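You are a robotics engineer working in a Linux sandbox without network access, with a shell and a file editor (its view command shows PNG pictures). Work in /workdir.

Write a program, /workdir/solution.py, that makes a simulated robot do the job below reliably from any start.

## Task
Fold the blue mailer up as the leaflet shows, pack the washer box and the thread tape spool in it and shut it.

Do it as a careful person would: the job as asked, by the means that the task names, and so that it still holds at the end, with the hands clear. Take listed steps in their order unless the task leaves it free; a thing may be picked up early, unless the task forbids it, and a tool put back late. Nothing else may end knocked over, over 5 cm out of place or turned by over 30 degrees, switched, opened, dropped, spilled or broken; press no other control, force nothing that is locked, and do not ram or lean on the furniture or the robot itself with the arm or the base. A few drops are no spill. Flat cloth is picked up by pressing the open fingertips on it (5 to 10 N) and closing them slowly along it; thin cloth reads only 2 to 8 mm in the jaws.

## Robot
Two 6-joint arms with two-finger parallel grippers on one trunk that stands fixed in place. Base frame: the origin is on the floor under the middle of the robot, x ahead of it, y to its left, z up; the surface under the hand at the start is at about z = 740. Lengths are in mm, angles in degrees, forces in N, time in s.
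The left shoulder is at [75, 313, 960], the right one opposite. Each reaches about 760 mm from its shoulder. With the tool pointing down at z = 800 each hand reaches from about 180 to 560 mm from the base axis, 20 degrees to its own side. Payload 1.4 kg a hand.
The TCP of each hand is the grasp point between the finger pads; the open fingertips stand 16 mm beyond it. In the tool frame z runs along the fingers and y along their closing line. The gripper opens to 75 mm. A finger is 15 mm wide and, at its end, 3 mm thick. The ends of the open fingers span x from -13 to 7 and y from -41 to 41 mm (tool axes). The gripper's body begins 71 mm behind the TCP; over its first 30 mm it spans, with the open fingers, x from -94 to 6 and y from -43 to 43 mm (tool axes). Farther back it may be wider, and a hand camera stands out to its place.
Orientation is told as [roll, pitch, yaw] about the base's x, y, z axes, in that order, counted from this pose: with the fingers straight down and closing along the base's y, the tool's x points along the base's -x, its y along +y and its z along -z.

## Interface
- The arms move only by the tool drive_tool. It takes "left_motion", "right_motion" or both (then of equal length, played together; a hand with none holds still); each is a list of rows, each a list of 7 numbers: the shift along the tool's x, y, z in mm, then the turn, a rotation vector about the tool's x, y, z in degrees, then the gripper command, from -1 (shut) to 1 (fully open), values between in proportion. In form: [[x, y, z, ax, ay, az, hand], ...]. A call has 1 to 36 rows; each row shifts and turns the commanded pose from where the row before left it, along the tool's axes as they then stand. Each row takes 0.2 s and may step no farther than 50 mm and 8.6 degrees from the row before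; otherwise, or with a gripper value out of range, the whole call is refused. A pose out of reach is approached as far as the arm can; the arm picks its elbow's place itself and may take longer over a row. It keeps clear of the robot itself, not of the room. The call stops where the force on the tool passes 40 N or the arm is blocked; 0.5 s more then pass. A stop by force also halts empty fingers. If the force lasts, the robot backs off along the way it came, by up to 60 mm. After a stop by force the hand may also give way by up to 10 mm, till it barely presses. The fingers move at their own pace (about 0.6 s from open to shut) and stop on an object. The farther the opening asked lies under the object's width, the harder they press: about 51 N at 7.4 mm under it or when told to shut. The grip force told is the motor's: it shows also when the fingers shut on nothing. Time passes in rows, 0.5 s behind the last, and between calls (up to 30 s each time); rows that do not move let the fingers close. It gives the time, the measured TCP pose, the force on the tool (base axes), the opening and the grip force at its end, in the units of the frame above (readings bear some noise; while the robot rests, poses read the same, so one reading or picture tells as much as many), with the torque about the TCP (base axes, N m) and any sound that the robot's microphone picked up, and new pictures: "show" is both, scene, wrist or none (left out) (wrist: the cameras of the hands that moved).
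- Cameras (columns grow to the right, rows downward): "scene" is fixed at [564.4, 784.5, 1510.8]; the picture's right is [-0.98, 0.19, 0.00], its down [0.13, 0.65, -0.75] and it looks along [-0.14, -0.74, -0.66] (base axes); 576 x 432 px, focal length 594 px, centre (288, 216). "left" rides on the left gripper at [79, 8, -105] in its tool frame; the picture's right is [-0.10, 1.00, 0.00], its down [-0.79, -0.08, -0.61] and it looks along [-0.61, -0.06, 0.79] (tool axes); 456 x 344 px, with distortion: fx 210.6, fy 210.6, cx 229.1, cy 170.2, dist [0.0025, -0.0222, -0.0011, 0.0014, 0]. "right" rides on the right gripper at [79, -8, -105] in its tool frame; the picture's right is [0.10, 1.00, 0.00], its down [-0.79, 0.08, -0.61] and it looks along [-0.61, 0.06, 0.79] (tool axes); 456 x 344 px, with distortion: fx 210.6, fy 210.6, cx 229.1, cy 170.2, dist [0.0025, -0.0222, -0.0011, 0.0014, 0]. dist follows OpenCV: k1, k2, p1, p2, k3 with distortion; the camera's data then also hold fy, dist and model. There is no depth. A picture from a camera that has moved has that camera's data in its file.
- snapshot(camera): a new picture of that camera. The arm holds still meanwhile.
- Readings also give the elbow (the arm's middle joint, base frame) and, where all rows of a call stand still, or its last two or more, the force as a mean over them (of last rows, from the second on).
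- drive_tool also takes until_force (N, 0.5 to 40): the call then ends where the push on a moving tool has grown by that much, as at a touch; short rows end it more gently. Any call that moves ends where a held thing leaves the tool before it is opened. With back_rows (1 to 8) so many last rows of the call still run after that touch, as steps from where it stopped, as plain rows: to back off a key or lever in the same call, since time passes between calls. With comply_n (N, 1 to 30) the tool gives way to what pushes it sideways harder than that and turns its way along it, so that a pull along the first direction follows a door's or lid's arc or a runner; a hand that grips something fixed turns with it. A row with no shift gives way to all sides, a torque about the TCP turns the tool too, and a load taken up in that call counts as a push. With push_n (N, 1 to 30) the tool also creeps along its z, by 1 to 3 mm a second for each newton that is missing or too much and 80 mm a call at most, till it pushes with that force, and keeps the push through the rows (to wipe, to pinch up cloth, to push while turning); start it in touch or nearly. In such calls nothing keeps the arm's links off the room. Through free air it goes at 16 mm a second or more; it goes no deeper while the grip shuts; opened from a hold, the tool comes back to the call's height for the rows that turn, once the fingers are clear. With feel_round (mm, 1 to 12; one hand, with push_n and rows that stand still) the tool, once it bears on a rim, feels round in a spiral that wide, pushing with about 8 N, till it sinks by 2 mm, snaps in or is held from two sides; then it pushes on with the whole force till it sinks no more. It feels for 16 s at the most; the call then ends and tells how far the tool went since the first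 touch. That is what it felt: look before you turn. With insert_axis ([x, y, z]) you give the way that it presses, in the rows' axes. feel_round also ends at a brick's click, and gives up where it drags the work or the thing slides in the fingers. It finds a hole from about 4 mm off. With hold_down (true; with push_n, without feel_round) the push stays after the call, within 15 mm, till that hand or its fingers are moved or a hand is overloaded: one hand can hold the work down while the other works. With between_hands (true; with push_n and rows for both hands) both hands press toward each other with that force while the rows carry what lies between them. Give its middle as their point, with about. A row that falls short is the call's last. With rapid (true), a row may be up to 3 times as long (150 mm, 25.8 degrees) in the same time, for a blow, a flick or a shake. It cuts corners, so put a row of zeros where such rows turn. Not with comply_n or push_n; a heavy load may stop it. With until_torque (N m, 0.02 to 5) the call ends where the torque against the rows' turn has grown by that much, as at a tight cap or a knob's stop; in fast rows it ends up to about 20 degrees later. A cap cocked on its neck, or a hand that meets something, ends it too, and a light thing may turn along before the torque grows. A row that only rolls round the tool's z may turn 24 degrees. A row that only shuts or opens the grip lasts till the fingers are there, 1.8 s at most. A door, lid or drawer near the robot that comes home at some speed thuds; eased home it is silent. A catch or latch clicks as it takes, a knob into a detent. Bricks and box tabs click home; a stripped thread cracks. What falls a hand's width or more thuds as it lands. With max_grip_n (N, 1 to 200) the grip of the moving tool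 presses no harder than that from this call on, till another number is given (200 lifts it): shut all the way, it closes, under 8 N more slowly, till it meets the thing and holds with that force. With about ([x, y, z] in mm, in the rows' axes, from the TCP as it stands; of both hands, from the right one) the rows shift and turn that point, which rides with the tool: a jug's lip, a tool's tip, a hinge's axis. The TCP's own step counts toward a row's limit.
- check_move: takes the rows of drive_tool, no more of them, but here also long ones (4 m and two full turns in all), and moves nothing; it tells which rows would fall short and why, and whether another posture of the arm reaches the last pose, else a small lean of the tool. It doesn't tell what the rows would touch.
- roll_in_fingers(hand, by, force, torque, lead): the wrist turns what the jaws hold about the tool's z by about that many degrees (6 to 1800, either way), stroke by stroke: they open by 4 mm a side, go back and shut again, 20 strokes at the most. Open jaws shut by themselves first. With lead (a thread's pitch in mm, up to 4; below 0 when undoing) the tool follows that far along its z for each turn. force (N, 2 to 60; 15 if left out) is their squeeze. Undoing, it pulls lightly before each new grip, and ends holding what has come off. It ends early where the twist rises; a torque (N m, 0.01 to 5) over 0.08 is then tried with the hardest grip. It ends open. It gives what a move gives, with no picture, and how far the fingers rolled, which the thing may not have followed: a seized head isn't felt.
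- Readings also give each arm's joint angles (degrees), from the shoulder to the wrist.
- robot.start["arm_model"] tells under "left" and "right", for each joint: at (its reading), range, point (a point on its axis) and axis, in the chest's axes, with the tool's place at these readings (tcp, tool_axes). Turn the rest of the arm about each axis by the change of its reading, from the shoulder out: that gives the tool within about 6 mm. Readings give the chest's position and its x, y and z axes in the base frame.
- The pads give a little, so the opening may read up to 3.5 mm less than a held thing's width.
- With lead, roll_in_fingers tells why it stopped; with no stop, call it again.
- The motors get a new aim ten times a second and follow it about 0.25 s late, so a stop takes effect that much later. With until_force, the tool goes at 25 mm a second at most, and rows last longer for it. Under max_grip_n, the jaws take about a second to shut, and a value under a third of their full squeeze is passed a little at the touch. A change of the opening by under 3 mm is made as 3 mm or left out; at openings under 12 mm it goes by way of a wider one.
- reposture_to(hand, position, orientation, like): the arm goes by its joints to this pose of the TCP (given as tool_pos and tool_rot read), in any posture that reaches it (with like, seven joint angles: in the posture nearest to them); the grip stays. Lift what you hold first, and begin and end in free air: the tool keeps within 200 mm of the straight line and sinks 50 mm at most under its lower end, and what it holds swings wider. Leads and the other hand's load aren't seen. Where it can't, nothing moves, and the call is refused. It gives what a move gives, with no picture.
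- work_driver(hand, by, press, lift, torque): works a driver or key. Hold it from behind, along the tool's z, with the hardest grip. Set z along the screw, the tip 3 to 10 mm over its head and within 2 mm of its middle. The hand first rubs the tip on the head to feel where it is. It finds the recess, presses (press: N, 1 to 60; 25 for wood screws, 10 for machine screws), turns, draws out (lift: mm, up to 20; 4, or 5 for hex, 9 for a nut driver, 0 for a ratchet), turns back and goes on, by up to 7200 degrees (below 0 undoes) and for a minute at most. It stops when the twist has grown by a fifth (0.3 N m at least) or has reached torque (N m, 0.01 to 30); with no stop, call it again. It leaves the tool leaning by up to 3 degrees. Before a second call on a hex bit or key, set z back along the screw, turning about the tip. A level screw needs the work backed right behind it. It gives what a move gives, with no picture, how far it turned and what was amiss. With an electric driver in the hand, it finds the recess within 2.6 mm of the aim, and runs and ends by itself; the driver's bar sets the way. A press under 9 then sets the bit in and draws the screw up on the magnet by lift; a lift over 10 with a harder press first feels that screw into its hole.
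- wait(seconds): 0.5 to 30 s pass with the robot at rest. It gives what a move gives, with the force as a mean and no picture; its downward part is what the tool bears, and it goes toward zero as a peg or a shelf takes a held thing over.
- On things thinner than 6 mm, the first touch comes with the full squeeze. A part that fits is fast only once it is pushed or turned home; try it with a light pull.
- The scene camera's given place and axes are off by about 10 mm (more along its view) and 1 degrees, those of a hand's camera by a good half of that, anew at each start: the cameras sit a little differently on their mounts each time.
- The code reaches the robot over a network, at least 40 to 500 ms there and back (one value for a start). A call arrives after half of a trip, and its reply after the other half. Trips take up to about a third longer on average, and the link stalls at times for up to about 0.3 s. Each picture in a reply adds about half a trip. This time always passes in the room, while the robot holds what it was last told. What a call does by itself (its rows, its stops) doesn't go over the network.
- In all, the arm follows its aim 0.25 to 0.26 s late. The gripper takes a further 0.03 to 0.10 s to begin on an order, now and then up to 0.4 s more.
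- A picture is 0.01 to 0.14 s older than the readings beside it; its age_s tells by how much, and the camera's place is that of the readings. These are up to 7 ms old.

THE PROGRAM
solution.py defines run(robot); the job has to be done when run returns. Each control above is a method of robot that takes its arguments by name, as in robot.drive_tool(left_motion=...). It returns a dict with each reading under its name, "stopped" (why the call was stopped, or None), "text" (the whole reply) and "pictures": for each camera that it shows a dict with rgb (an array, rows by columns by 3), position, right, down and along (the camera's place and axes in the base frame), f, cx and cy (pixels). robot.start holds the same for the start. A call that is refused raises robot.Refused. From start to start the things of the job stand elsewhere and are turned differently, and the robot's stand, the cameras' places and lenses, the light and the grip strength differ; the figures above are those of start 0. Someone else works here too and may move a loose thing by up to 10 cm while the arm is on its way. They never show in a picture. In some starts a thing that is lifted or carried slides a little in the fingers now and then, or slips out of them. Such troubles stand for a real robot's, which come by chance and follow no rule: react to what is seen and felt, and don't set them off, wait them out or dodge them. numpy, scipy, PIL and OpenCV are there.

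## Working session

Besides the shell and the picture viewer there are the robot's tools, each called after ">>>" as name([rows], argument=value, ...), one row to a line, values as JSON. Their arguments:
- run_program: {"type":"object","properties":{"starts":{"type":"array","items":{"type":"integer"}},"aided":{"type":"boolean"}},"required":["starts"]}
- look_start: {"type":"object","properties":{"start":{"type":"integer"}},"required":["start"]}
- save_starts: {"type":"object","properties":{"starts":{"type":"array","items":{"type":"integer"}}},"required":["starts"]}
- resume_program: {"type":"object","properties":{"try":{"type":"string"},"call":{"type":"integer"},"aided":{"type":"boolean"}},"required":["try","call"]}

Start 0 reads:
time_s: 0.0
left_tool_pos: [234.9, 491.8, 1023.6]
left_tool_rot: [0.8, 0.1, 0.1]
left_contact_force: [0.4, -0.8, -0.5]
left_ft_torque: [0.01, -0.02, 0.02]
left_opening: 75.0
left_grasp_force: 0.1
left_joint angles: [-40.9, 4.4, 0.0, 90.1, 85.1, 90.6, -40.8]
left_elbow: [91.0, 326.0, 1223.0]
right_tool_pos: [269.1, -50.3, 973.5]
right_tool_rot: [0.1, -0.5, 0.2]
right_contact_force: [0.5, -0.9, -0.6]
right_ft_torque: [-0.03, 0.01, 0.03]
right_opening: 75.0
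right_grasp_force: 0.1
right_joint angles: [44.7, 18.1, 0.0, 85.0, 76.6, 90.3, 44.6]
right_elbow: [132.1, -228.1, 1211.1]
chest position: [-0.2, 0.0, 960.1]
chest axes: [[1.0, -0.0002, 0.0], [0.0002, 1.0, 0.0], [0.0, 0.0, 1.0]]
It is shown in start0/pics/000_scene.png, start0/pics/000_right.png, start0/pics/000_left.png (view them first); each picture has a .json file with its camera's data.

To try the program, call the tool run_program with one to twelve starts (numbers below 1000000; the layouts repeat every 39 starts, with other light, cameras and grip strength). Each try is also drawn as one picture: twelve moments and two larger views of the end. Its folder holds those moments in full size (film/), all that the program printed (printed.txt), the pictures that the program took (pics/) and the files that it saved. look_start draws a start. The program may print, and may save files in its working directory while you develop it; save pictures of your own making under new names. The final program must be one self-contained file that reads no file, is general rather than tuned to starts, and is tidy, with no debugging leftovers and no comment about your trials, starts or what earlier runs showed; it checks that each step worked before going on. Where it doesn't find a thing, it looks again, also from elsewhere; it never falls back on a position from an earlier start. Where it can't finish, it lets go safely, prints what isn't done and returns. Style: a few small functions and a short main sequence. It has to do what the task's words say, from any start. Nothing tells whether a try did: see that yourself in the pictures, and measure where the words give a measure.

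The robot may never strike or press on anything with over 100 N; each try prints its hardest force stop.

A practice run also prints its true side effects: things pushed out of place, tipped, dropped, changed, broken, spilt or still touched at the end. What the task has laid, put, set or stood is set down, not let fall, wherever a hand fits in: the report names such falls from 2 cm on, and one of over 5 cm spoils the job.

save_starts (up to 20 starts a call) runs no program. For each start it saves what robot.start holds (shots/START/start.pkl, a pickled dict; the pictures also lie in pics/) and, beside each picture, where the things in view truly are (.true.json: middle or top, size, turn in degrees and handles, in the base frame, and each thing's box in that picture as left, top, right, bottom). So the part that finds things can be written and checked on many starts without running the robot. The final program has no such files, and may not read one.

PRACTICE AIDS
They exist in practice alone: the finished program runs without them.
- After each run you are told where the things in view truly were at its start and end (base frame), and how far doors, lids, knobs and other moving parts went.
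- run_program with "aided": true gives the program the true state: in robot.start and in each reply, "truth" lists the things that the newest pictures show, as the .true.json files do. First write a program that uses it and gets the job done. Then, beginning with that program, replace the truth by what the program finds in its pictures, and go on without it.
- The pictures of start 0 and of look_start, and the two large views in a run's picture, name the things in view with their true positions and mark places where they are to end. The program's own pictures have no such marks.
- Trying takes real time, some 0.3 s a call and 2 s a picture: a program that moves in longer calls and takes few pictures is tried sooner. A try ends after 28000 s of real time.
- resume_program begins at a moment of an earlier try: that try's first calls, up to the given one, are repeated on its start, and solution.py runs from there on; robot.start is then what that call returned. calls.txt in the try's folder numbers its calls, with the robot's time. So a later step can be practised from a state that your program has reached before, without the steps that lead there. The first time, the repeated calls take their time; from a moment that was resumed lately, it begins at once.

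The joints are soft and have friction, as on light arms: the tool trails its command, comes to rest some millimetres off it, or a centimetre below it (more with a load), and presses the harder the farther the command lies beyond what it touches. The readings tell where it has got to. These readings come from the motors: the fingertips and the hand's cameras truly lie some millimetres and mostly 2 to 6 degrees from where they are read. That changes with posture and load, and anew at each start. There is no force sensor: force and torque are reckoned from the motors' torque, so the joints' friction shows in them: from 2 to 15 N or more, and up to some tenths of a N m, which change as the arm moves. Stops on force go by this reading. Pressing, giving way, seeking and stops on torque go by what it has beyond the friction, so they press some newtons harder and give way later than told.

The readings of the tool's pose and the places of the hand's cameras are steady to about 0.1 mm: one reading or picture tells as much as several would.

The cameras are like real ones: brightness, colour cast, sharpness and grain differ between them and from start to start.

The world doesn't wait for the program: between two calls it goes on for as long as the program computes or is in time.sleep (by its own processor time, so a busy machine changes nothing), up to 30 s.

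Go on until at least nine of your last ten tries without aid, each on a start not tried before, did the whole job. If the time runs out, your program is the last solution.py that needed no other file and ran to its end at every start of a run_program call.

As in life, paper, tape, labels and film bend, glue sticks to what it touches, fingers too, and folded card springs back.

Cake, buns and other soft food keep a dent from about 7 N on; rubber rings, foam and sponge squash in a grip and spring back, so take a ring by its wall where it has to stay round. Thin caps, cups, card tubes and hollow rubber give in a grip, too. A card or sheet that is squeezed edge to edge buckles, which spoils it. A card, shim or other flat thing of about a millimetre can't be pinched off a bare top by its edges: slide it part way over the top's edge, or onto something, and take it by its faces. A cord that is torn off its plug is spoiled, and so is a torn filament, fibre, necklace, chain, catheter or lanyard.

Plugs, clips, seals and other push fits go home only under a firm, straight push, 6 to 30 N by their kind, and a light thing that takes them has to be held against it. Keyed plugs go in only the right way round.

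```bash
cd /workdir; ls -laR . | head -50; cat start0/pics/*.json; nproc; free -g; python3 -V
```

```text
.:
total 16
drwxr-xr-x  4 agent agent 4096 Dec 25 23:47 .
drwxr-xr-x 22 root  root  4096 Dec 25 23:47 ..
drwxr-xr-x  2 agent agent 4096 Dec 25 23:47 pics
drwxr-xr-x  3 agent agent 4096 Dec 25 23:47 start0

./pics:
total 8
drwxr-xr-x 2 agent agent 4096 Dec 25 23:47 .
drwxr-xr-x 4 agent agent 4096 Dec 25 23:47 ..

./start0:
total 12
drwxr-xr-x 3 agent agent 4096 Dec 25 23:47 .
drwxr-xr-x 4 agent agent 4096 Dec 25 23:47 ..
drwxr-xr-x 2 agent agent 4096 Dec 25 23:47 pics

./start0/pics:
total 880
drwxr-xr-x 2 agent agent   4096 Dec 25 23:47 .
drwxr-xr-x 3 agent agent   4096 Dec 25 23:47 ..
-rw-r--r-- 1 agent agent    276 Jan  1  1970 000_left.json
-rw-r--r-- 1 agent agent 238460 Jan  1  1970 000_left.png
-rw-r--r-- 1 agent agent    275 Jan  1  1970 000_right.json
-rw-r--r-- 1 agent agent 245640 Jan  1  1970 000_right.png
-rw-r--r-- 1 agent agent    196 Jan  1  1970 000_scene.json
-rw-r--r-- 1 agent agent 391639 Jan  1  1970 000_scene.png
{"position": [156.2, 497.4, 1127.5], "right": [0.0959, 0.9953, 0.0125], "down": [0.7879, -0.0837, 0.6101], "along": [0.6083, -0.0487, -0.7922], "f": 210.6, "cx": 229.1, "cy": 170.2, "fy": 210.6, "dist": [0.0025, -0.0222, -0.0011, 0.0014, 0], "model": "radial", "age_s": 0.025}{"position": [190.0, -57.6, 1077.3], "right": [-0.1007, 0.9949, -0.0002], "down": [0.7816, 0.0792, 0.6186], "along": [0.6155, 0.0621, -0.7857], "f": 210.6, "cx": 229.1, "cy": 170.2, "fy": 210.6, "dist": [0.0025, -0.0222, -0.0011, 0.0014, 0], "model": "radial", "age_s": 0.04}{"position": [564.4, 784.5, 1510.8], "right": [-0.9817, 0.1905, 0.0], "down": [0.1261, 0.6497, -0.7497], "along": [-0.1428, -0.7359, -0.6618], "f": 593.5, "cx": 288.0, "cy": 216.0, "age_s": 0.062}2
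               total        used        free      shared  buff/cache   available
Mem:               3           0           3           0           0           3
Swap:              0           0           0
Python 3.13.15
```

View /workdir/start0/pics/000_scene.png

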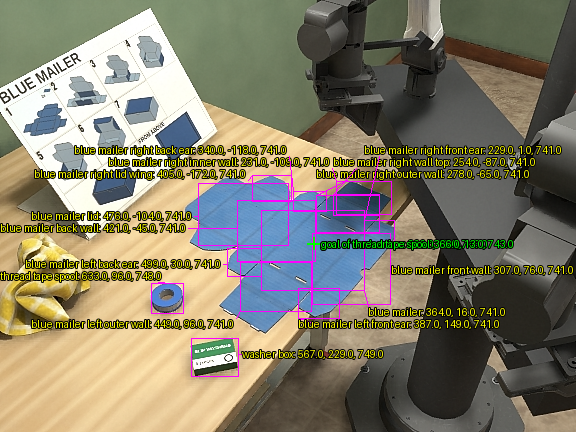

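View /workdir/start0/pics/000_right.png

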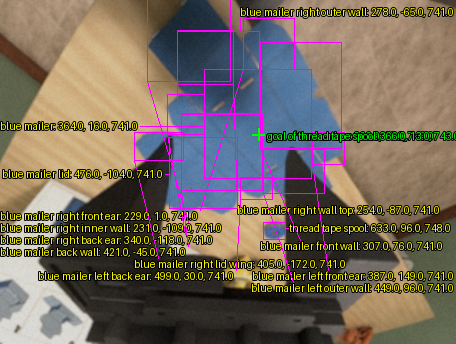

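View /workdir/start0/pics/000_left.png

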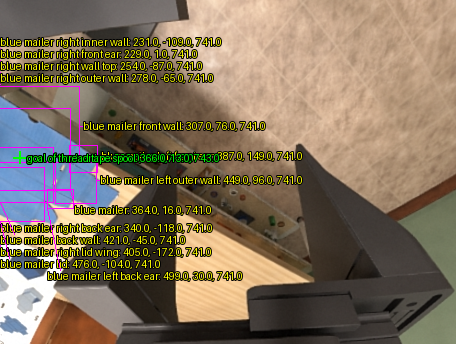

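>>> save_starts(starts=[0,1,2,3,4,5,6,7,8,9,10,11,12,13,14,15,16,17,18,19])

```text
shots/0: start.pkl, pics/000_scene.true.json, pics/000_right.true.json, pics/000_left.true.json
shots/1: start.pkl, pics/000_scene.true.json, pics/000_right.true.json, pics/000_left.true.json
shots/2: start.pkl, pics/000_scene.true.json, pics/000_right.true.json, pics/000_left.true.json
shots/3: start.pkl, pics/000_scene.true.json, pics/000_right.true.json, pics/000_left.true.json
shots/4: start.pkl, pics/000_scene.true.json, pics/000_right.true.json, pics/000_left.true.json
shots/5: start.pkl, pics/000_scene.true.json, pics/000_right.true.json, pics/000_left.true.json
shots/6: start.pkl, pics/000_scene.true.json, pics/000_right.true.json, pics/000_left.true.json
shots/7: start.pkl, pics/000_scene.true.json, pics/000_right.true.json, pics/000_left.true.json
shots/8: start.pkl, pics/000_scene.true.json, pics/000_right.true.json, pics/000_left.true.json
shots/9: start.pkl, pics/000_scene.true.json, pics/000_right.true.json, pics/000_left.true.json
shots/10: start.pkl, pics/000_scene.true.json, pics/000_right.true.json, pics/000_left.true.json
shots/11: start.pkl, pics/000_scene.true.json, pics/000_right.true.json, pics/000_left.true.json
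shots/12: start.pkl, pics/000_scene.true.json, pics/000_right.true.json, pics/000_left.true.json
shots/13: start.pkl, pics/000_scene.true.json, pics/000_right.true.json, pics/000_left.true.json
shots/14: start.pkl, pics/000_scene.true.json, pics/000_right.true.json, pics/000_left.true.json
shots/15: start.pkl, pics/000_scene.true.json, pics/000_right.true.json, pics/000_left.true.json
shots/16: start.pkl, pics/000_scene.true.json, pics/000_right.true.json, pics/000_left.true.json
shots/17: start.pkl, pics/000_scene.true.json, pics/000_right.true.json, pics/000_left.true.json
shots/18: start.pkl, pics/000_scene.true.json, pics/000_right.true.json, pics/000_left.true.json
shots/19: start.pkl, pics/000_scene.true.json, pics/000_right.true.json, pics/000_left.true.json
```

>>> save_starts(starts=[20,21,22,23,24,25,26,27,28,29,30,31,32,33,34,35,36,37,38])

```text
shots/20: start.pkl, pics/000_scene.true.json, pics/000_right.true.json, pics/000_left.true.json
shots/21: start.pkl, pics/000_scene.true.json, pics/000_right.true.json, pics/000_left.true.json
shots/22: start.pkl, pics/000_scene.true.json, pics/000_right.true.json, pics/000_left.true.json
shots/23: start.pkl, pics/000_scene.true.json, pics/000_right.true.json, pics/000_left.true.json
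shots/24: start.pkl, pics/000_scene.true.json, pics/000_right.true.json, pics/000_left.true.json
shots/25: start.pkl, pics/000_scene.true.json, pics/000_right.true.json, pics/000_left.true.json
shots/26: start.pkl, pics/000_scene.true.json, pics/000_right.true.json, pics/000_left.true.json
shots/27: start.pkl, pics/000_scene.true.json, pics/000_right.true.json, pics/000_left.true.json
shots/28: start.pkl, pics/000_scene.true.json, pics/000_right.true.json, pics/000_left.true.json
shots/29: start.pkl, pics/000_scene.true.json, pics/000_right.true.json, pics/000_left.true.json
shots/30: start.pkl, pics/000_scene.true.json, pics/000_right.true.json, pics/000_left.true.json
shots/31: start.pkl, pics/000_scene.true.json, pics/000_right.true.json, pics/000_left.true.json
shots/32: start.pkl, pics/000_scene.true.json, pics/000_right.true.json, pics/000_left.true.json
shots/33: start.pkl, pics/000_scene.true.json, pics/000_right.true.json, pics/000_left.true.json
shots/34: start.pkl, pics/000_scene.true.json, pics/000_right.true.json, pics/000_left.true.json
shots/35: start.pkl, pics/000_scene.true.json, pics/000_right.true.json, pics/000_left.true.json
shots/36: start.pkl, pics/000_scene.true.json, pics/000_right.true.json, pics/000_left.true.json
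shots/37: start.pkl, pics/000_scene.true.json, pics/000_right.true.json, pics/000_left.true.json
shots/38: start.pkl, pics/000_scene.true.json, pics/000_right.true.json, pics/000_left.true.json
```

```bash
cd /workdir; ls -R shots/0; cat shots/0/pics/000_scene.true.json; python3 -c "
import pickle
s=pickle.load(open('shots/0/start.pkl','rb'))
for k,v in s.items():
    if k=='pictures':
        for c,p in v.items(): print(c,{a:(b.shape if hasattr(b,'shape') and b.ndim>1 else b) for a,b in p.items()})
    else: print(k,':',v)
"
```

```text
shots/0:
pics
start.pkl

shots/0/pics:
000_left.json
000_left.png
000_left.true.json
000_right.json
000_right.png
000_right.true.json
000_scene.json
000_scene.png
000_scene.true.json
{"time_s": 0.0, "things": [{"name": "blue mailer", "centre": [364.0, 16.0, 741.0], "size": [176.0, 108.0, 3.0], "yaw": -137.0, "tilt": 0, "foot_top_z": [740.0, 743.0], "box": [261, 210, 364, 290]}, {"name": "washer box", "centre": [567.0, 229.0, 749.0], "size": [65.0, 45.0, 18.0], "yaw": -178.0, "tilt": 0, "foot_top_z": [740.0, 758.0], "box": [191, 338, 238, 376]}, {"name": "blue mailer inside", "top": [366.0, 13.0, 743.0], "size": [132.0, 81.0], "yaw": -137.0}, {"name": "thread tape spool", "centre": [633.0, 96.0, 748.0], "size": [52.0, 52.0, 16.0], "yaw": 35.0, "tilt": 0, "foot_top_z": [740.0, 756.0], "box": [151, 283, 183, 313]}, {"name": "blue mailer right outer wall", "centre": [278.0, -65.0, 741.0], "moves": "turns", "axis": [-0.68, 0.73, 0.0], "pivot": [299.0, -45.0, 741.0], "now": -0.0, "shut_open": [90.0, 0.0], "box": [316, 195, 379, 232]}, {"name": "blue mailer right wall top", "centre": [254.0, -87.0, 741.0], "moves": "turns", "axis": [-0.68, 0.73, 0.0], "pivot": [257.0, -85.0, 741.0], "now": 0.0, "shut_open": [90.0, 0.0], "box": [333, 194, 379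, 215]}, {"name": "blue mailer right front ear", "centre": [229.0, 1.0, 741.0], "handles": [[218.0, -15.0, 741.0]], "moves": "turns", "axis": [-0.68, 0.73, 0.0], "pivot": [244.0, 18.0, 741.0], "now": -0.0, "shut_open": [90.0, 0.0], "box": [364, 220, 394, 245]}, {"name": "blue mailer right inner wall", "centre": [231.0, -109.0, 741.0], "handles": [[216.0, -123.0, 741.0]], "moves": "turns", "axis": [-0.68, 0.73, 0.0], "pivot": [252.0, -89.0, 741.0], "now": 0.0, "shut_open": [90.0, 0.0], "box": [336, 181, 391, 214]}, {"name": "blue mailer right back ear", "centre": [340.0, -118.0, 741.0], "handles": [[324.0, -128.0, 741.0]], "moves": "turns", "axis": [-0.68, 0.73, 0.0], "pivot": [359.0, -104.0, 741.0], "now": 0.0, "shut_open": [90.0, 0.0], "box": [293, 191, 326, 211]}, {"name": "blue mailer front wall", "centre": [307.0, 76.0, 741.0], "moves": "turns", "axis": [0.73, 0.68, 0.0], "pivot": [327.0, 55.0, 741.0], "now": -0.0, "shut_open": [90.0, 0.0], "box": [312, 233, 390, 304]}, {"name": "blue mailer back wall", "centre": [421.0, -45.0, 741.0], "moves": "turns", "axis": [-0.73, -0.68, 0.0], "pivot": [401.0, -24.0, 741.0], "now": -0.0, "shut_open": [90.0, 0.0], "box": [237, 200, 315, 261]}, {"name": "blue mailer right lid wing", "centre": [405.0, -172.0, 741.0], "handles": [[398.0, -193.0, 741.0]], "moves": "turns", "axis": [-0.68, 0.73, 0.0], "pivot": [419.0, -156.0, 741.0], "now": 0.0, "shut_open": [90.0, 0.0], "box": [252, 175, 291, 201]}, {"name": "blue mailer lid", "centre": [476.0, -104.0, 741.0], "moves": "turns", "axis": [-0.73, -0.68, 0.0], "pivot": [440.0, -66.0, 741.0], "now": -0.0, "shut_open": [90.0, 0.0], "box": [198, 183, 288, 245]}, {"name": "blue mailer left front ear", "centre": [387.0, 149.0, 741.0], "handles": [[403.0, 159.0, 741.0]], "moves": "turns", "axis":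 [0.68, -0.73, 0.0], "pivot": [368.0, 135.0, 741.0], "now": -0.0, "shut_open": [90.0, 0.0], "box": [298, 288, 339, 318]}, {"name": "blue mailer left outer wall", "centre": [449.0, 96.0, 741.0], "moves": "turns", "axis": [0.68, -0.73, 0.0], "pivot": [428.0, 76.0, 741.0], "now": -0.0, "shut_open": [90.0, 0.0], "box": [240, 262, 311, 311]}, {"name": "blue mailer left back ear", "centre": [499.0, 30.0, 741.0], "handles": [[509.0, 46.0, 741.0]], "moves": "turns", "axis": [0.68, -0.73, 0.0], "pivot": [483.0, 13.0, 741.0], "now": 0.0, "shut_open": [90.0, 0.0], "box": [227, 248, 261, 276]}]}stopped : None
text : time_s: 0.0
left_tool_pos: [234.9, 491.8, 1023.6]
left_tool_rot: [0.8, 0.1, 0.1]
left_contact_force: [0.4, -0.8, -0.5]
left_ft_torque: [0.01, -0.02, 0.02]
left_opening: 75.0
left_grasp_force: 0.1
left_joint angles: [-40.9, 4.4, 0.0, 90.1, 85.1, 90.6, -40.8]
left_elbow: [91.0, 326.0, 1223.0]
right_tool_pos: [269.1, -50.3, 973.5]
right_tool_rot: [0.1, -0.5, 0.2]
right_contact_force: [0.5, -0.9, -0.6]
right_ft_torque: [-0.03, 0.01, 0.03]
right_opening: 75.0
right_grasp_force: 0.1
right_joint angles: [44.7, 18.1, 0.0, 85.0, 76.6, 90.3, 44.6]
right_elbow: [132.1, -228.1, 1211.1]
chest position: [-0.2, 0.0, 960.1]
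chest axes: [[1.0, -0.0002, 0.0], [0.0002, 1.0, 0.0], [0.0, 0.0, 1.0]]
time_s : 0.0
left_tool_pos : [234.9, 491.8, 1023.6]
left_tool_rot : [0.8, 0.1, 0.1]
left_contact_force : [0.4, -0.8, -0.5]
left_ft_torque : [0.01, -0.02, 0.02]
left_opening : 75.0
left_grasp_force : 0.1
left_joint angles : [-40.9, 4.4, 0.0, 90.1, 85.1, 90.6, -40.8]
left_elbow : [91.0, 326.0, 1223.0]
right_tool_pos : [269.1, -50.3, 973.5]
right_tool_rot : [0.1, -0.5, 0.2]
right_contact_force : [0.5, -0.9, -0.6]
right_ft_torque : [-0.03, 0.01, 0.03]
right_opening : 75.0
right_grasp_force : 0.1
right_joint angles : [44.7, 18.1, 0.0, 85.0, 76.6, 90.3, 44.6]
right_elbow : [132.1, -228.1, 1211.1]
chest position : [-0.2, 0.0, 960.1]
chest axes : [[1.0, -0.0002, 0.0], [0.0002, 1.0, 0.0], [0.0, 0.0, 1.0]]
scene {'position': array([ 564.4,  784.5, 1510.8]), 'right': array([-0.9817,  0.1905,  0.    ]), 'down': array([ 0.1261,  0.6497, -0.7497]), 'along': array([-0.1428, -0.7359, -0.6618]), 'f': 593.5, 'cx': 288.0, 'cy': 216.0, 'age_s': 0.062, 'rgb': (432, 576, 3)}
right {'position': array([ 190. ,  -57.6, 1077.3]), 'right': array([-1.007e-01,  9.949e-01, -2.000e-04]), 'down': array([0.7816, 0.0792, 0.6186]), 'along': array([ 0.6155,  0.0621, -0.7857]), 'f': 210.6, 'cx': 229.1, 'cy': 170.2, 'fy': 210.6, 'dist': array([ 0.0025, -0.0222, -0.0011,  0.0014,  0.    ]), 'model': 'radial', 'age_s': 0.04, 'rgb': (344, 456, 3)}
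left {'position': array([ 156.2,  497.4, 1127.5]), 'right': array([0.0959, 0.9953, 0.0125]), 'down': array([ 0.7879, -0.0837,  0.6101]), 'along': array([ 0.6083, -0.0487, -0.7922]), 'f': 210.6, 'cx': 229.1, 'cy': 170.2, 'fy': 210.6, 'dist': array([ 0.0025, -0.0222, -0.0011,  0.0014,  0.    ]), 'model': 'radial', 'age_s': 0.025, 'rgb': (344, 456, 3)}
arm_model : {'left': {'at': [-40.9, 4.4, 0.0, 90.1, 85.09, 90.64, -40.82], 'range': [[-148.0, 173.0], [-88.0, 118.0], [0.0, 0.0], [2.0, 175.0], [-88.0, 88.0], [2.0, 178.0], [-118.0, 118.0]], 'point': [[60.0, 300.0, -40.9], [75.1, 313.1, 0.0], [75.1, 313.1, 0.0], [90.4, 326.3, 263.2], [278.6, 489.4, 303.8], [308.8, 515.6, 230.1], [278.9, 490.2, 194.5]], 'axis': [[0.0, 0.0, -1.0], [-0.6548, 0.7558, 0.0], [0.0, 0.0, 0.0], [-0.6548, 0.7558, 0.0], [-0.6548, 0.7558, 0.0], [0.7558, 0.6548, 0.0072], [0.0019, -0.0132, 0.9999]], 'slides': [False, False, False, False, False, False, False], 'tcp': [234.7, 491.8, 63.6], 'tool_axes': [[-1.0, -0.0016, 0.0019], [-0.0016, 0.9999, 0.0132], [-0.0019, 0.0132, -0.9999]]}, 'right': {'at': [44.75, 18.09, 0.0, 84.98, 76.58, 90.28, 44.56], 'range': [[-148.0, 173.0], [-88.0, 118.0], [0.0, 0.0], [2.0, 175.0], [-88.0, 88.0], [2.0, 178.0], [-118.0, 118.0]], 'point': [[60.0, -300.0, -40.9], [74.2, -285.9, 0.0], [74.2, -285.9, 0.0], [132.4, -228.2, 251.0], [311.5, -50.6, 254.0], [339.9, -22.5, 180.3], [312.1, -50.3, 144.7]], 'axis': [[0.0, 0.0, 1.0], [-0.704, 0.7102, 0.0], [0.0, 0.0, 0.0], [-0.704, 0.7102, 0.0], [-0.704, 0.7102, 0.0], [-0.7102, -0.704, -0.0063], [0.0079, 0.001, -1.0]], 'slides': [False, False, False, False, False, False, False], 'tcp': [269.2, -50.3, 13.4], 'tool_axes': [[-1.0, -0.0033, -0.0079], [-0.0033, 1.0, 0.0009], [0.0079, 0.001, -1.0]]}}
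```

```bash
cd /workdir; mkdir -p tmp; python3 -c "
import cv2
im=cv2.imread('shots/0/pics/000_scene.png')
cv2.imwrite('tmp/leaf0.png',cv2.resize(im[0:250,0:230],None,fx=5,fy=5,interpolation=cv2.INTER_CUBIC))
cv2.imwrite('tmp/blank0.png',cv2.resize(im[160:390,140:410],None,fx=4.5,fy=4.5,interpolation=cv2.INTER_CUBIC))
"
```

```text
(no output)
```

View /workdir/tmp/leaf0.png

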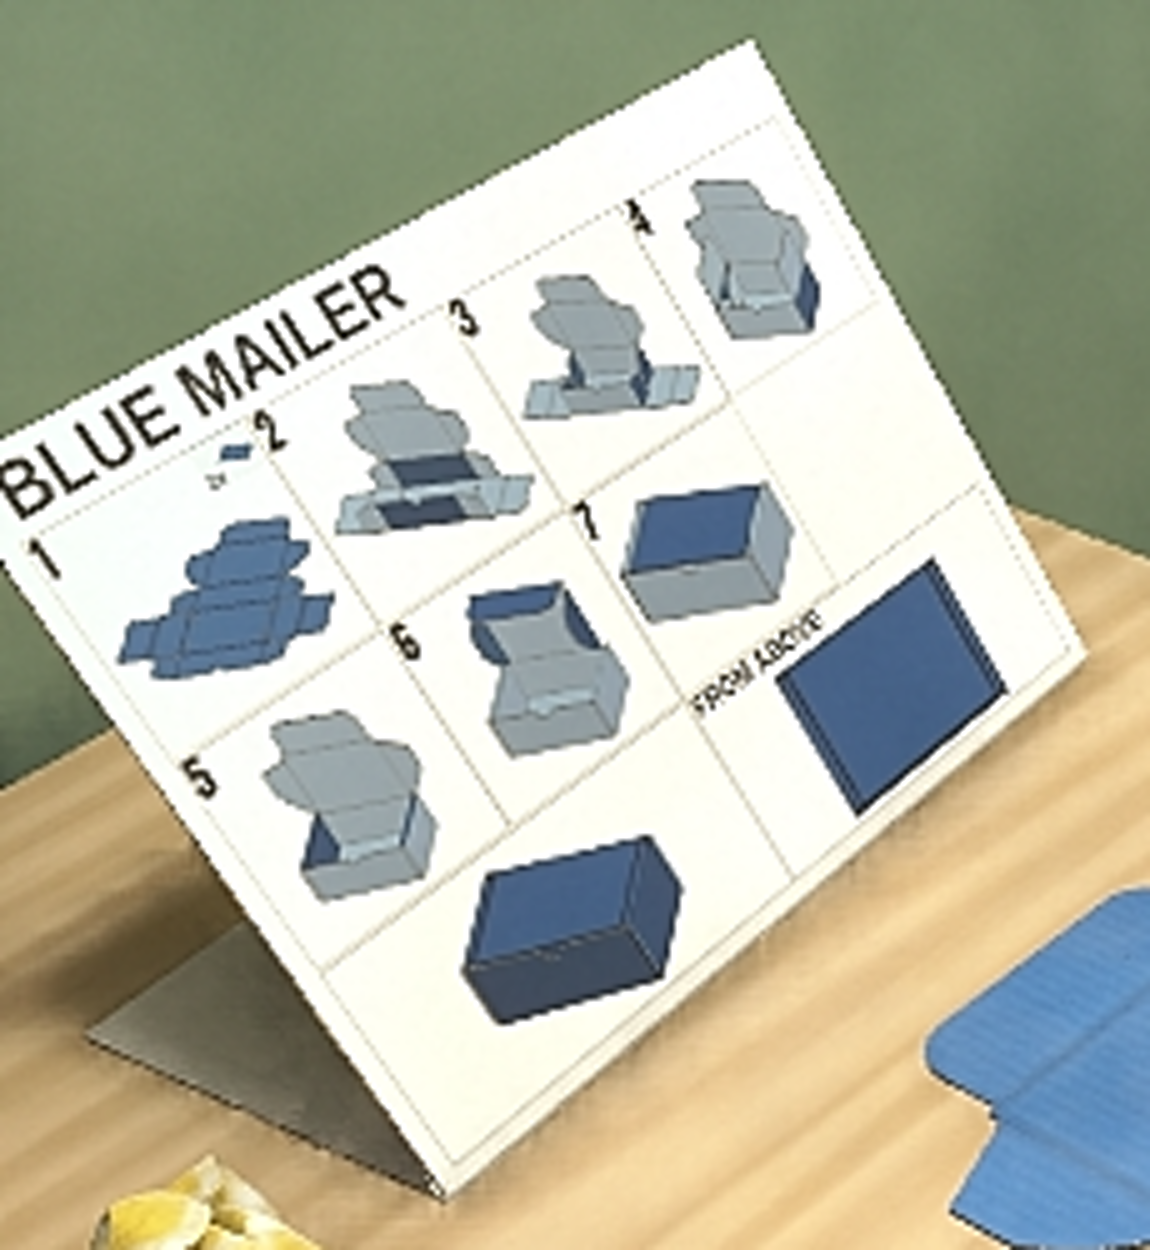

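View /workdir/tmp/blank0.png

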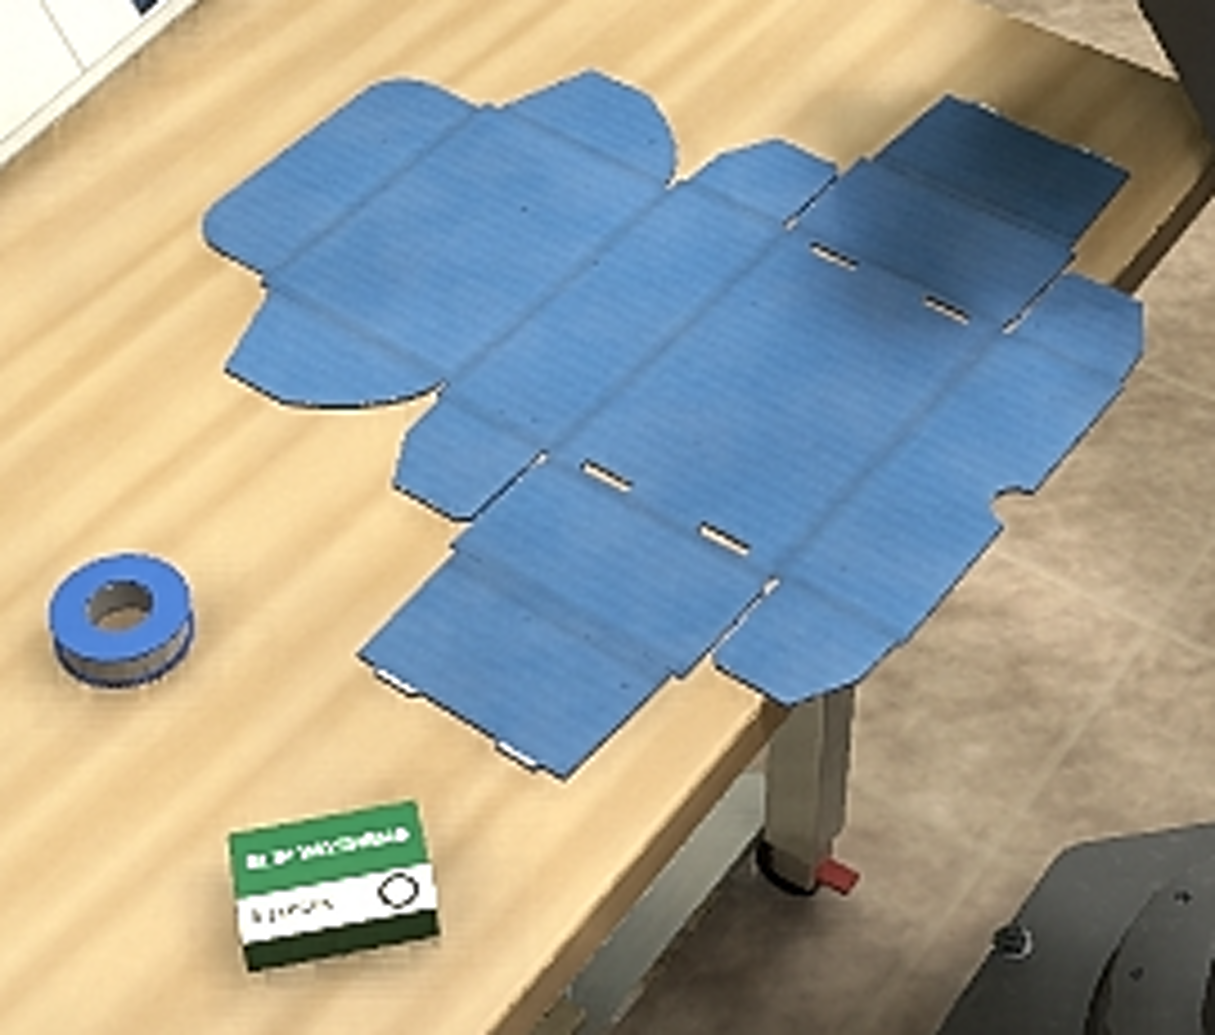

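```bash
cd /workdir; python3 -c "
import cv2,numpy as np
for k in range(0,39,12):
    ims=[cv2.imread(f'shots/{i}/pics/000_scene.png') if i<39 else np.zeros((432,576,3),np.uint8) for i in range(k,k+12)]
    for j,im in enumerate(ims): cv2.putText(im,str(k+j),(5,25),0,0.9,(0,0,255),2)
    m=np.vstack([np.hstack(ims[r*3:r*3+3]) for r in range(4)])
    cv2.imwrite(f'tmp/mont{k}.png',m)
"
python3 - <<'E'
import json,pickle,numpy as np
for i in range(39):
    s=pickle.load(open(f'/workdir/shots/{i}/start.pkl','rb'))
    T={}
    for c in ['scene','left','right']:
        for t in json.load(open(f'/workdir/shots/{i}/pics/000_{c}.true.json'))['things']: T.setdefault(t['name'],t)
    m=T['blue mailer']
    o=[ (n,t['centre'],t['size'],t['yaw']) for n,t in T.items() if not n.startswith('blue mailer')]
    print(i,m['centre'],m['size'],m['yaw'],o,s['pictures']['scene']['position'],s['left_tool_pos'],s['right_tool_pos'])
E
```

```text
0 [364.0, 16.0, 741.0] [176.0, 108.0, 3.0] -137.0 [('washer box', [567.0, 229.0, 749.0], [65.0, 45.0, 18.0], -178.0), ('thread tape spool', [633.0, 96.0, 748.0], [52.0, 52.0, 16.0], 35.0)] [ 564.4  784.5 1510.8] [234.9, 491.8, 1023.6] [269.1, -50.3, 973.5]
1 [354.0, -14.0, 741.0] [176.0, 108.0, 3.0] -127.0 [('washer box', [596.0, 192.0, 749.0], [65.0, 45.0, 18.0], 37.0), ('thread tape spool', [620.0, 75.0, 748.0], [52.0, 52.0, 16.0], 23.0)] [ 554.8  759.1 1513.8] [246.4, 481.4, 1016.6] [326.1, -72.5, 952.5]
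2 [339.0, -33.0, 741.0] [176.0, 108.0, 3.0] -106.0 [('washer box', [510.0, 216.0, 749.0], [65.0, 45.0, 18.0], -42.0), ('thread tape spool', [591.0, 116.0, 748.0], [52.0, 52.0, 16.0], 61.0)] [ 767.2  620.5 1453.4] [245.2, 484.5, 1009.2] [318.2, -101.9, 952.6]
3 [441.0, -101.0, 741.0] [176.0, 108.0, 3.0] -108.0 [('washer box', [575.0, 253.0, 749.0], [65.0, 45.0, 18.0], -99.0), ('thread tape spool', [660.0, 172.0, 748.0], [52.0, 52.0, 16.0], 64.0)] [ 727.2  652.8 1561.6] [317.2, 538.0, 952.3] [321.9, -91.4, 952.2]
4 [519.0, -269.0, 741.0] [176.0, 108.0, 3.0] 121.0 [('washer box', [595.0, 117.0, 749.0], [65.0, 45.0, 18.0], 22.0), ('thread tape spool', [679.0, -20.0, 748.0], [52.0, 52.0, 16.0], 55.0)] [ 873.8  575.8 1394.1] [296.5, 410.3, 952.0] [300.7, -254.1, 978.7]
5 [301.0, -83.0, 741.0] [176.0, 108.0, 3.0] -118.0 [('washer box', [473.0, 161.0, 749.0], [65.0, 45.0, 18.0], -131.0), ('thread tape spool', [521.0, 74.0, 748.0], [52.0, 52.0, 16.0], 30.0)] [ 738.6  677.6 1353.8] [265.5, 463.0, 982.3] [349.5, -181.8, 952.2]
6 [299.0, -219.0, 741.0] [176.0, 108.0, 3.0] -46.0 [('washer box', [492.0, 168.0, 749.0], [65.0, 45.0, 18.0], 30.0), ('thread tape spool', [506.0, 47.0, 748.0], [52.0, 52.0, 16.0], 63.0)] [ 405.3  607.  1535.4] [294.4, 411.7, 998.7] [328.3, -218.4, 952.7]
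7 [354.0, -116.0, 741.0] [176.0, 108.0, 3.0] -115.0 [('washer box', [561.0, 156.0, 749.0], [65.0, 45.0, 18.0], 29.0), ('thread tape spool', [671.0, 116.0, 748.0], [52.0, 52.0, 16.0], 45.0)] [ 661.3  790.9 1882.3] [268.3, 453.4, 1013.4] [348.0, -184.1, 952.1]
8 [454.0, -163.0, 741.0] [176.0, 108.0, 3.0] 119.0 [('washer box', [559.0, 99.0, 749.0], [65.0, 45.0, 18.0], -47.0), ('thread tape spool', [618.0, -4.0, 748.0], [52.0, 52.0, 16.0], 59.0)] [ 564.5  600.3 1559.6] [284.6, 428.7, 1011.0] [311.6, -240.8, 1002.2]
9 [386.0, 10.0, 741.0] [176.0, 108.0, 3.0] -135.0 [('washer box', [566.0, 293.0, 749.0], [65.0, 45.0, 18.0], -117.0), ('thread tape spool', [629.0, 184.0, 748.0], [52.0, 52.0, 16.0], 45.0)] [ 607.8  898.2 1422.3] [274.0, 574.7, 953.2] [318.9, -85.1, 952.5]
10 [355.0, -5.0, 741.0] [176.0, 108.0, 3.0] -106.0 [('washer box', [520.0, 244.0, 749.0], [65.0, 45.0, 18.0], 136.0), ('thread tape spool', [595.0, 122.0, 748.0], [52.0, 52.0, 16.0], 8.0)] [ 592.9  844.1 1372.5] [234.7, 492.4, 985.8] [270.0, -44.0, 999.5]
11 [315.0, -202.0, 741.0] [176.0, 108.0, 3.0] -135.0 [('washer box', [522.0, 64.0, 749.0], [65.0, 45.0, 18.0], 63.0), ('thread tape spool', [559.0, -28.0, 748.0], [52.0, 52.0, 16.0], 45.0)] [ 417.9  565.8 1631.8] [378.2, 441.5, 950.8] [291.4, -264.7, 951.1]
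12 [251.0, -128.0, 741.0] [176.0, 108.0, 3.0] -139.0 [('washer box', [430.0, 102.0, 749.0], [65.0, 45.0, 18.0], -136.0), ('thread tape spool', [528.0, 100.0, 748.0], [52.0, 52.0, 16.0], 54.0)] [ 468.1  552.5 1667.9] [350.1, 493.9, 952.7] [328.5, -218.4, 992.9]
13 [313.0, -136.0, 741.0] [176.0, 108.0, 3.0] -72.0 [('washer box', [462.0, 164.0, 749.0], [65.0, 45.0, 18.0], -13.0), ('thread tape spool', [561.0, 83.0, 748.0], [52.0, 52.0, 16.0], 40.0)] [ 702.6  479.7 1585.9] [275.3, 449.2, 951.8] [360.5, -160.1, 953.5]
14 [286.0, -195.0, 741.0] [176.0, 108.0, 3.0] -156.0 [('washer box', [489.0, 172.0, 749.0], [65.0, 45.0, 18.0], 140.0), ('thread tape spool', [529.0, 52.0, 748.0], [52.0, 52.0, 16.0], 54.0)] [ 663.5  575.  1580.4] [363.6, 467.5, 951.7] [361.7, -250.7, 952.4]
15 [342.0, -252.0, 741.0] [176.0, 108.0, 3.0] -101.0 [('washer box', [477.0, 71.0, 749.0], [65.0, 45.0, 18.0], 105.0), ('thread tape spool', [543.0, 7.0, 748.0], [52.0, 52.0, 16.0], 38.0)] [ 835.5  408.1 1538.1] [302.0, 390.1, 950.2] [316.6, -310.9, 1002.2]
16 [313.0, -158.0, 741.0] [176.0, 108.0, 3.0] -143.0 [('washer box', [473.0, 117.0, 749.0], [65.0, 45.0, 18.0], -73.0), ('thread tape spool', [598.0, 27.0, 748.0], [52.0, 52.0, 16.0], 34.0)] [ 610.4  807.  1810.8] [287.0, 428.4, 950.7] [294.5, -156.7, 1018.8]
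17 [330.0, -77.0, 741.0] [176.0, 108.0, 3.0] -124.0 [('washer box', [499.0, 156.0, 749.0], [65.0, 45.0, 18.0], -113.0), ('thread tape spool', [537.0, 76.0, 748.0], [52.0, 52.0, 16.0], 18.0)] [ 820.7  829.2 1801.4] [326.7, 522.4, 953.0] [256.0, -91.4, 997.6]
18 [421.0, -96.0, 741.0] [176.0, 108.0, 3.0] -135.0 [('washer box', [581.0, 189.0, 749.0], [65.0, 45.0, 18.0], 152.0), ('thread tape spool', [665.0, 78.0, 748.0], [52.0, 52.0, 16.0], 45.0)] [ 754.4  784.7 1383.5] [265.7, 463.2, 951.1] [307.2, -126.5, 1008.5]
19 [378.0, -156.0, 741.0] [176.0, 108.0, 3.0] -104.0 [('washer box', [542.0, 63.0, 749.0], [65.0, 45.0, 18.0], 133.0), ('thread tape spool', [667.0, 50.0, 748.0], [52.0, 52.0, 16.0], 38.0)] [ 850.8  869.1 1738.2] [284.6, 430.0, 997.7] [317.4, -232.0, 951.5]
20 [359.0, -55.0, 741.0] [176.0, 108.0, 3.0] -130.0 [('washer box', [575.0, 137.0, 749.0], [65.0, 45.0, 18.0], -140.0), ('thread tape spool', [627.0, 17.0, 748.0], [52.0, 52.0, 16.0], 41.0)] [ 565.8  605.5 1352.1] [358.8, 162.6, 952.0] [261.9, -461.8, 1001.7]
21 [360.0, -64.0, 741.0] [176.0, 108.0, 3.0] -157.0 [('washer box', [484.0, 232.0, 749.0], [65.0, 45.0, 18.0], 34.0), ('thread tape spool', [549.0, 150.0, 748.0], [52.0, 52.0, 16.0], 56.0)] [ 400.4  834.6 1374.9] [249.5, 480.7, 989.8] [321.9, -87.8, 952.8]
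22 [244.0, -131.0, 741.0] [176.0, 108.0, 3.0] -135.0 [('washer box', [404.0, 137.0, 749.0], [65.0, 45.0, 18.0], 151.0), ('thread tape spool', [488.0, 42.0, 748.0], [52.0, 52.0, 16.0], 45.0), ('leaflet', [554.0, -441.0, 873.0], [420.0, 193.0, 265.0], -135.0)] [ 586.9  504.2 1507.2] [257.7, 89.0, 1015.3] [375.6, -273.4, 952.1]
23 [378.0, 15.0, 741.0] [176.0, 108.0, 3.0] -136.0 [('washer box', [581.0, 196.0, 749.0], [65.0, 45.0, 18.0], -99.0), ('thread tape spool', [658.0, 96.0, 748.0], [52.0, 52.0, 16.0], 23.0)] [ 234.9 1027.5 2140.9] [321.6, 230.7, 951.1] [321.7, -88.1, 953.1]
24 [295.0, -96.0, 741.0] [176.0, 108.0, 3.0] -130.0 [('washer box', [470.0, 124.0, 749.0], [65.0, 45.0, 18.0], 88.0), ('thread tape spool', [530.0, -3.0, 748.0], [52.0, 52.0, 16.0], 36.0)] [ 982.   772.8 1698.2] [277.5, 443.5, 1006.5] [279.9, -181.6, 1015.5]
25 [386.0, -27.0, 741.0] [176.0, 108.0, 3.0] -100.0 [('washer box', [524.0, 259.0, 749.0], [65.0, 45.0, 18.0], 74.0), ('thread tape spool', [589.0, 122.0, 748.0], [52.0, 52.0, 16.0], 12.0)] [-1203.2  -736.1  2115.1] [240.4, 487.8, 982.1] [257.7, -94.0, 1018.3]
26 [530.0, 16.0, 741.0] [176.0, 108.0, 3.0] 140.0 [('washer box', [545.0, 233.0, 749.0], [65.0, 45.0, 18.0], 72.0), ('thread tape spool', [647.0, 142.0, 748.0], [52.0, 52.0, 16.0], 33.0)] [ 540.9  711.7 1558.3] [292.6, 562.5, 949.5] [262.4, -71.1, 1005.2]
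27 [294.0, -46.0, 741.0] [176.0, 108.0, 3.0] -122.0 [('washer box', [424.0, 176.0, 749.0], [65.0, 45.0, 18.0], 146.0), ('thread tape spool', [514.0, 58.0, 748.0], [52.0, 52.0, 16.0], 58.0)] [-262.8 -298.4 1564.5] [307.4, 126.7, 992.9] [316.4, -110.1, 977.3]
28 [277.0, -183.0, 741.0] [176.0, 108.0, 3.0] -124.0 [('washer box', [420.0, 78.0, 749.0], [65.0, 45.0, 18.0], 25.0), ('thread tape spool', [492.0, 35.0, 748.0], [52.0, 52.0, 16.0], 24.0)] [ 716.8  677.  1402.2] [373.3, 451.6, 951.2] [290.6, -266.1, 951.4]
29 [482.0, -197.0, 741.0] [176.0, 108.0, 3.0] -167.0 [('washer box', [586.0, 65.0, 749.0], [65.0, 45.0, 18.0], 23.0), ('thread tape spool', [645.0, -26.0, 748.0], [52.0, 52.0, 16.0], 52.0)] [ 551.4  819.5 1879.1] [291.9, 419.3, 950.2] [324.0, -225.8, 952.1]
30 [416.0, -2.0, 741.0] [176.0, 108.0, 3.0] -166.0 [('washer box', [624.0, 252.0, 749.0], [65.0, 45.0, 18.0], -45.0), ('thread tape spool', [690.0, 181.0, 748.0], [52.0, 52.0, 16.0], 46.0)] [ 700.2  706.2 1351.8] [371.7, 253.7, 952.0] [323.7, -86.3, 952.8]
31 [354.0, -127.0, 741.0] [176.0, 108.0, 3.0] -173.0 [('washer box', [492.0, 89.0, 749.0], [65.0, 45.0, 18.0], 22.0), ('thread tape spool', [602.0, -34.0, 748.0], [52.0, 52.0, 16.0], 54.0)] [ 909.6  812.7 1766. ] [355.4, 479.3, 951.8] [343.1, -247.7, 990.4]
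32 [312.0, -102.0, 741.0] [176.0, 108.0, 3.0] -172.0 [('washer box', [504.0, 159.0, 749.0], [65.0, 45.0, 18.0], -178.0), ('thread tape spool', [612.0, 76.0, 748.0], [52.0, 52.0, 16.0], 40.0)] [ 201.4  618.3 1635.4] [334.4, 513.6, 953.3] [302.8, -137.9, 995.7]
33 [437.0, 83.0, 741.0] [176.0, 108.0, 3.0] -90.0 [('washer box', [489.0, 586.0, 749.0], [65.0, 45.0, 18.0], 142.0), ('thread tape spool', [429.0, 409.0, 748.0], [52.0, 52.0, 16.0], 73.0)] [ 255.4  854.5 1503.4] [158.5, 541.1, 1014.5] [314.8, -346.1, 949.5]
34 [306.0, -292.0, 741.0] [176.0, 108.0, 3.0] -122.0 [('washer box', [435.0, 47.0, 749.0], [65.0, 45.0, 18.0], 131.0), ('thread tape spool', [553.0, 10.0, 748.0], [52.0, 52.0, 16.0], 69.0)] [ 513.9  454.6 1645.3] [309.1, 370.0, 949.5] [291.0, -325.4, 951.0]
35 [297.0, -203.0, 741.0] [176.0, 108.0, 3.0] -148.0 [('washer box', [425.0, 130.0, 749.0], [65.0, 45.0, 18.0], 151.0), ('thread tape spool', [554.0, 86.0, 748.0], [52.0, 52.0, 16.0], 65.0)] [ 617.1  688.5 1400.7] [294.0, 419.6, 951.8] [322.4, -227.7, 952.4]
36 [421.0, -81.0, 741.0] [176.0, 108.0, 3.0] -70.0 [('washer box', [493.0, 200.0, 749.0], [65.0, 45.0, 18.0], 89.0), ('thread tape spool', [637.0, 143.0, 748.0], [52.0, 52.0, 16.0], 47.0)] [-547.5 -284.8 2164.6] [352.6, 175.7, 953.0] [306.0, -130.3, 983.6]
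37 [244.0, -131.0, 741.0] [176.0, 108.0, 3.0] -135.0 [('washer box', [383.0, 83.0, 749.0], [65.0, 45.0, 18.0], 145.0), ('thread tape spool', [488.0, 42.0, 748.0], [52.0, 52.0, 16.0], 45.0)] [ 661.3  598.7 1495.2] [287.3, 426.9, 1008.9] [276.8, -185.7, 1007.5]
38 [322.0, -199.0, 741.0] [176.0, 108.0, 3.0] -130.0 [('washer box', [488.0, 138.0, 749.0], [65.0, 45.0, 18.0], 106.0), ('thread tape spool', [595.0, 34.0, 748.0], [52.0, 52.0, 16.0], 11.0)] [1063.6  386.6 1382. ] [289.6, 416.5, 968.7] [277.4, -184.8, 1027.1]
```

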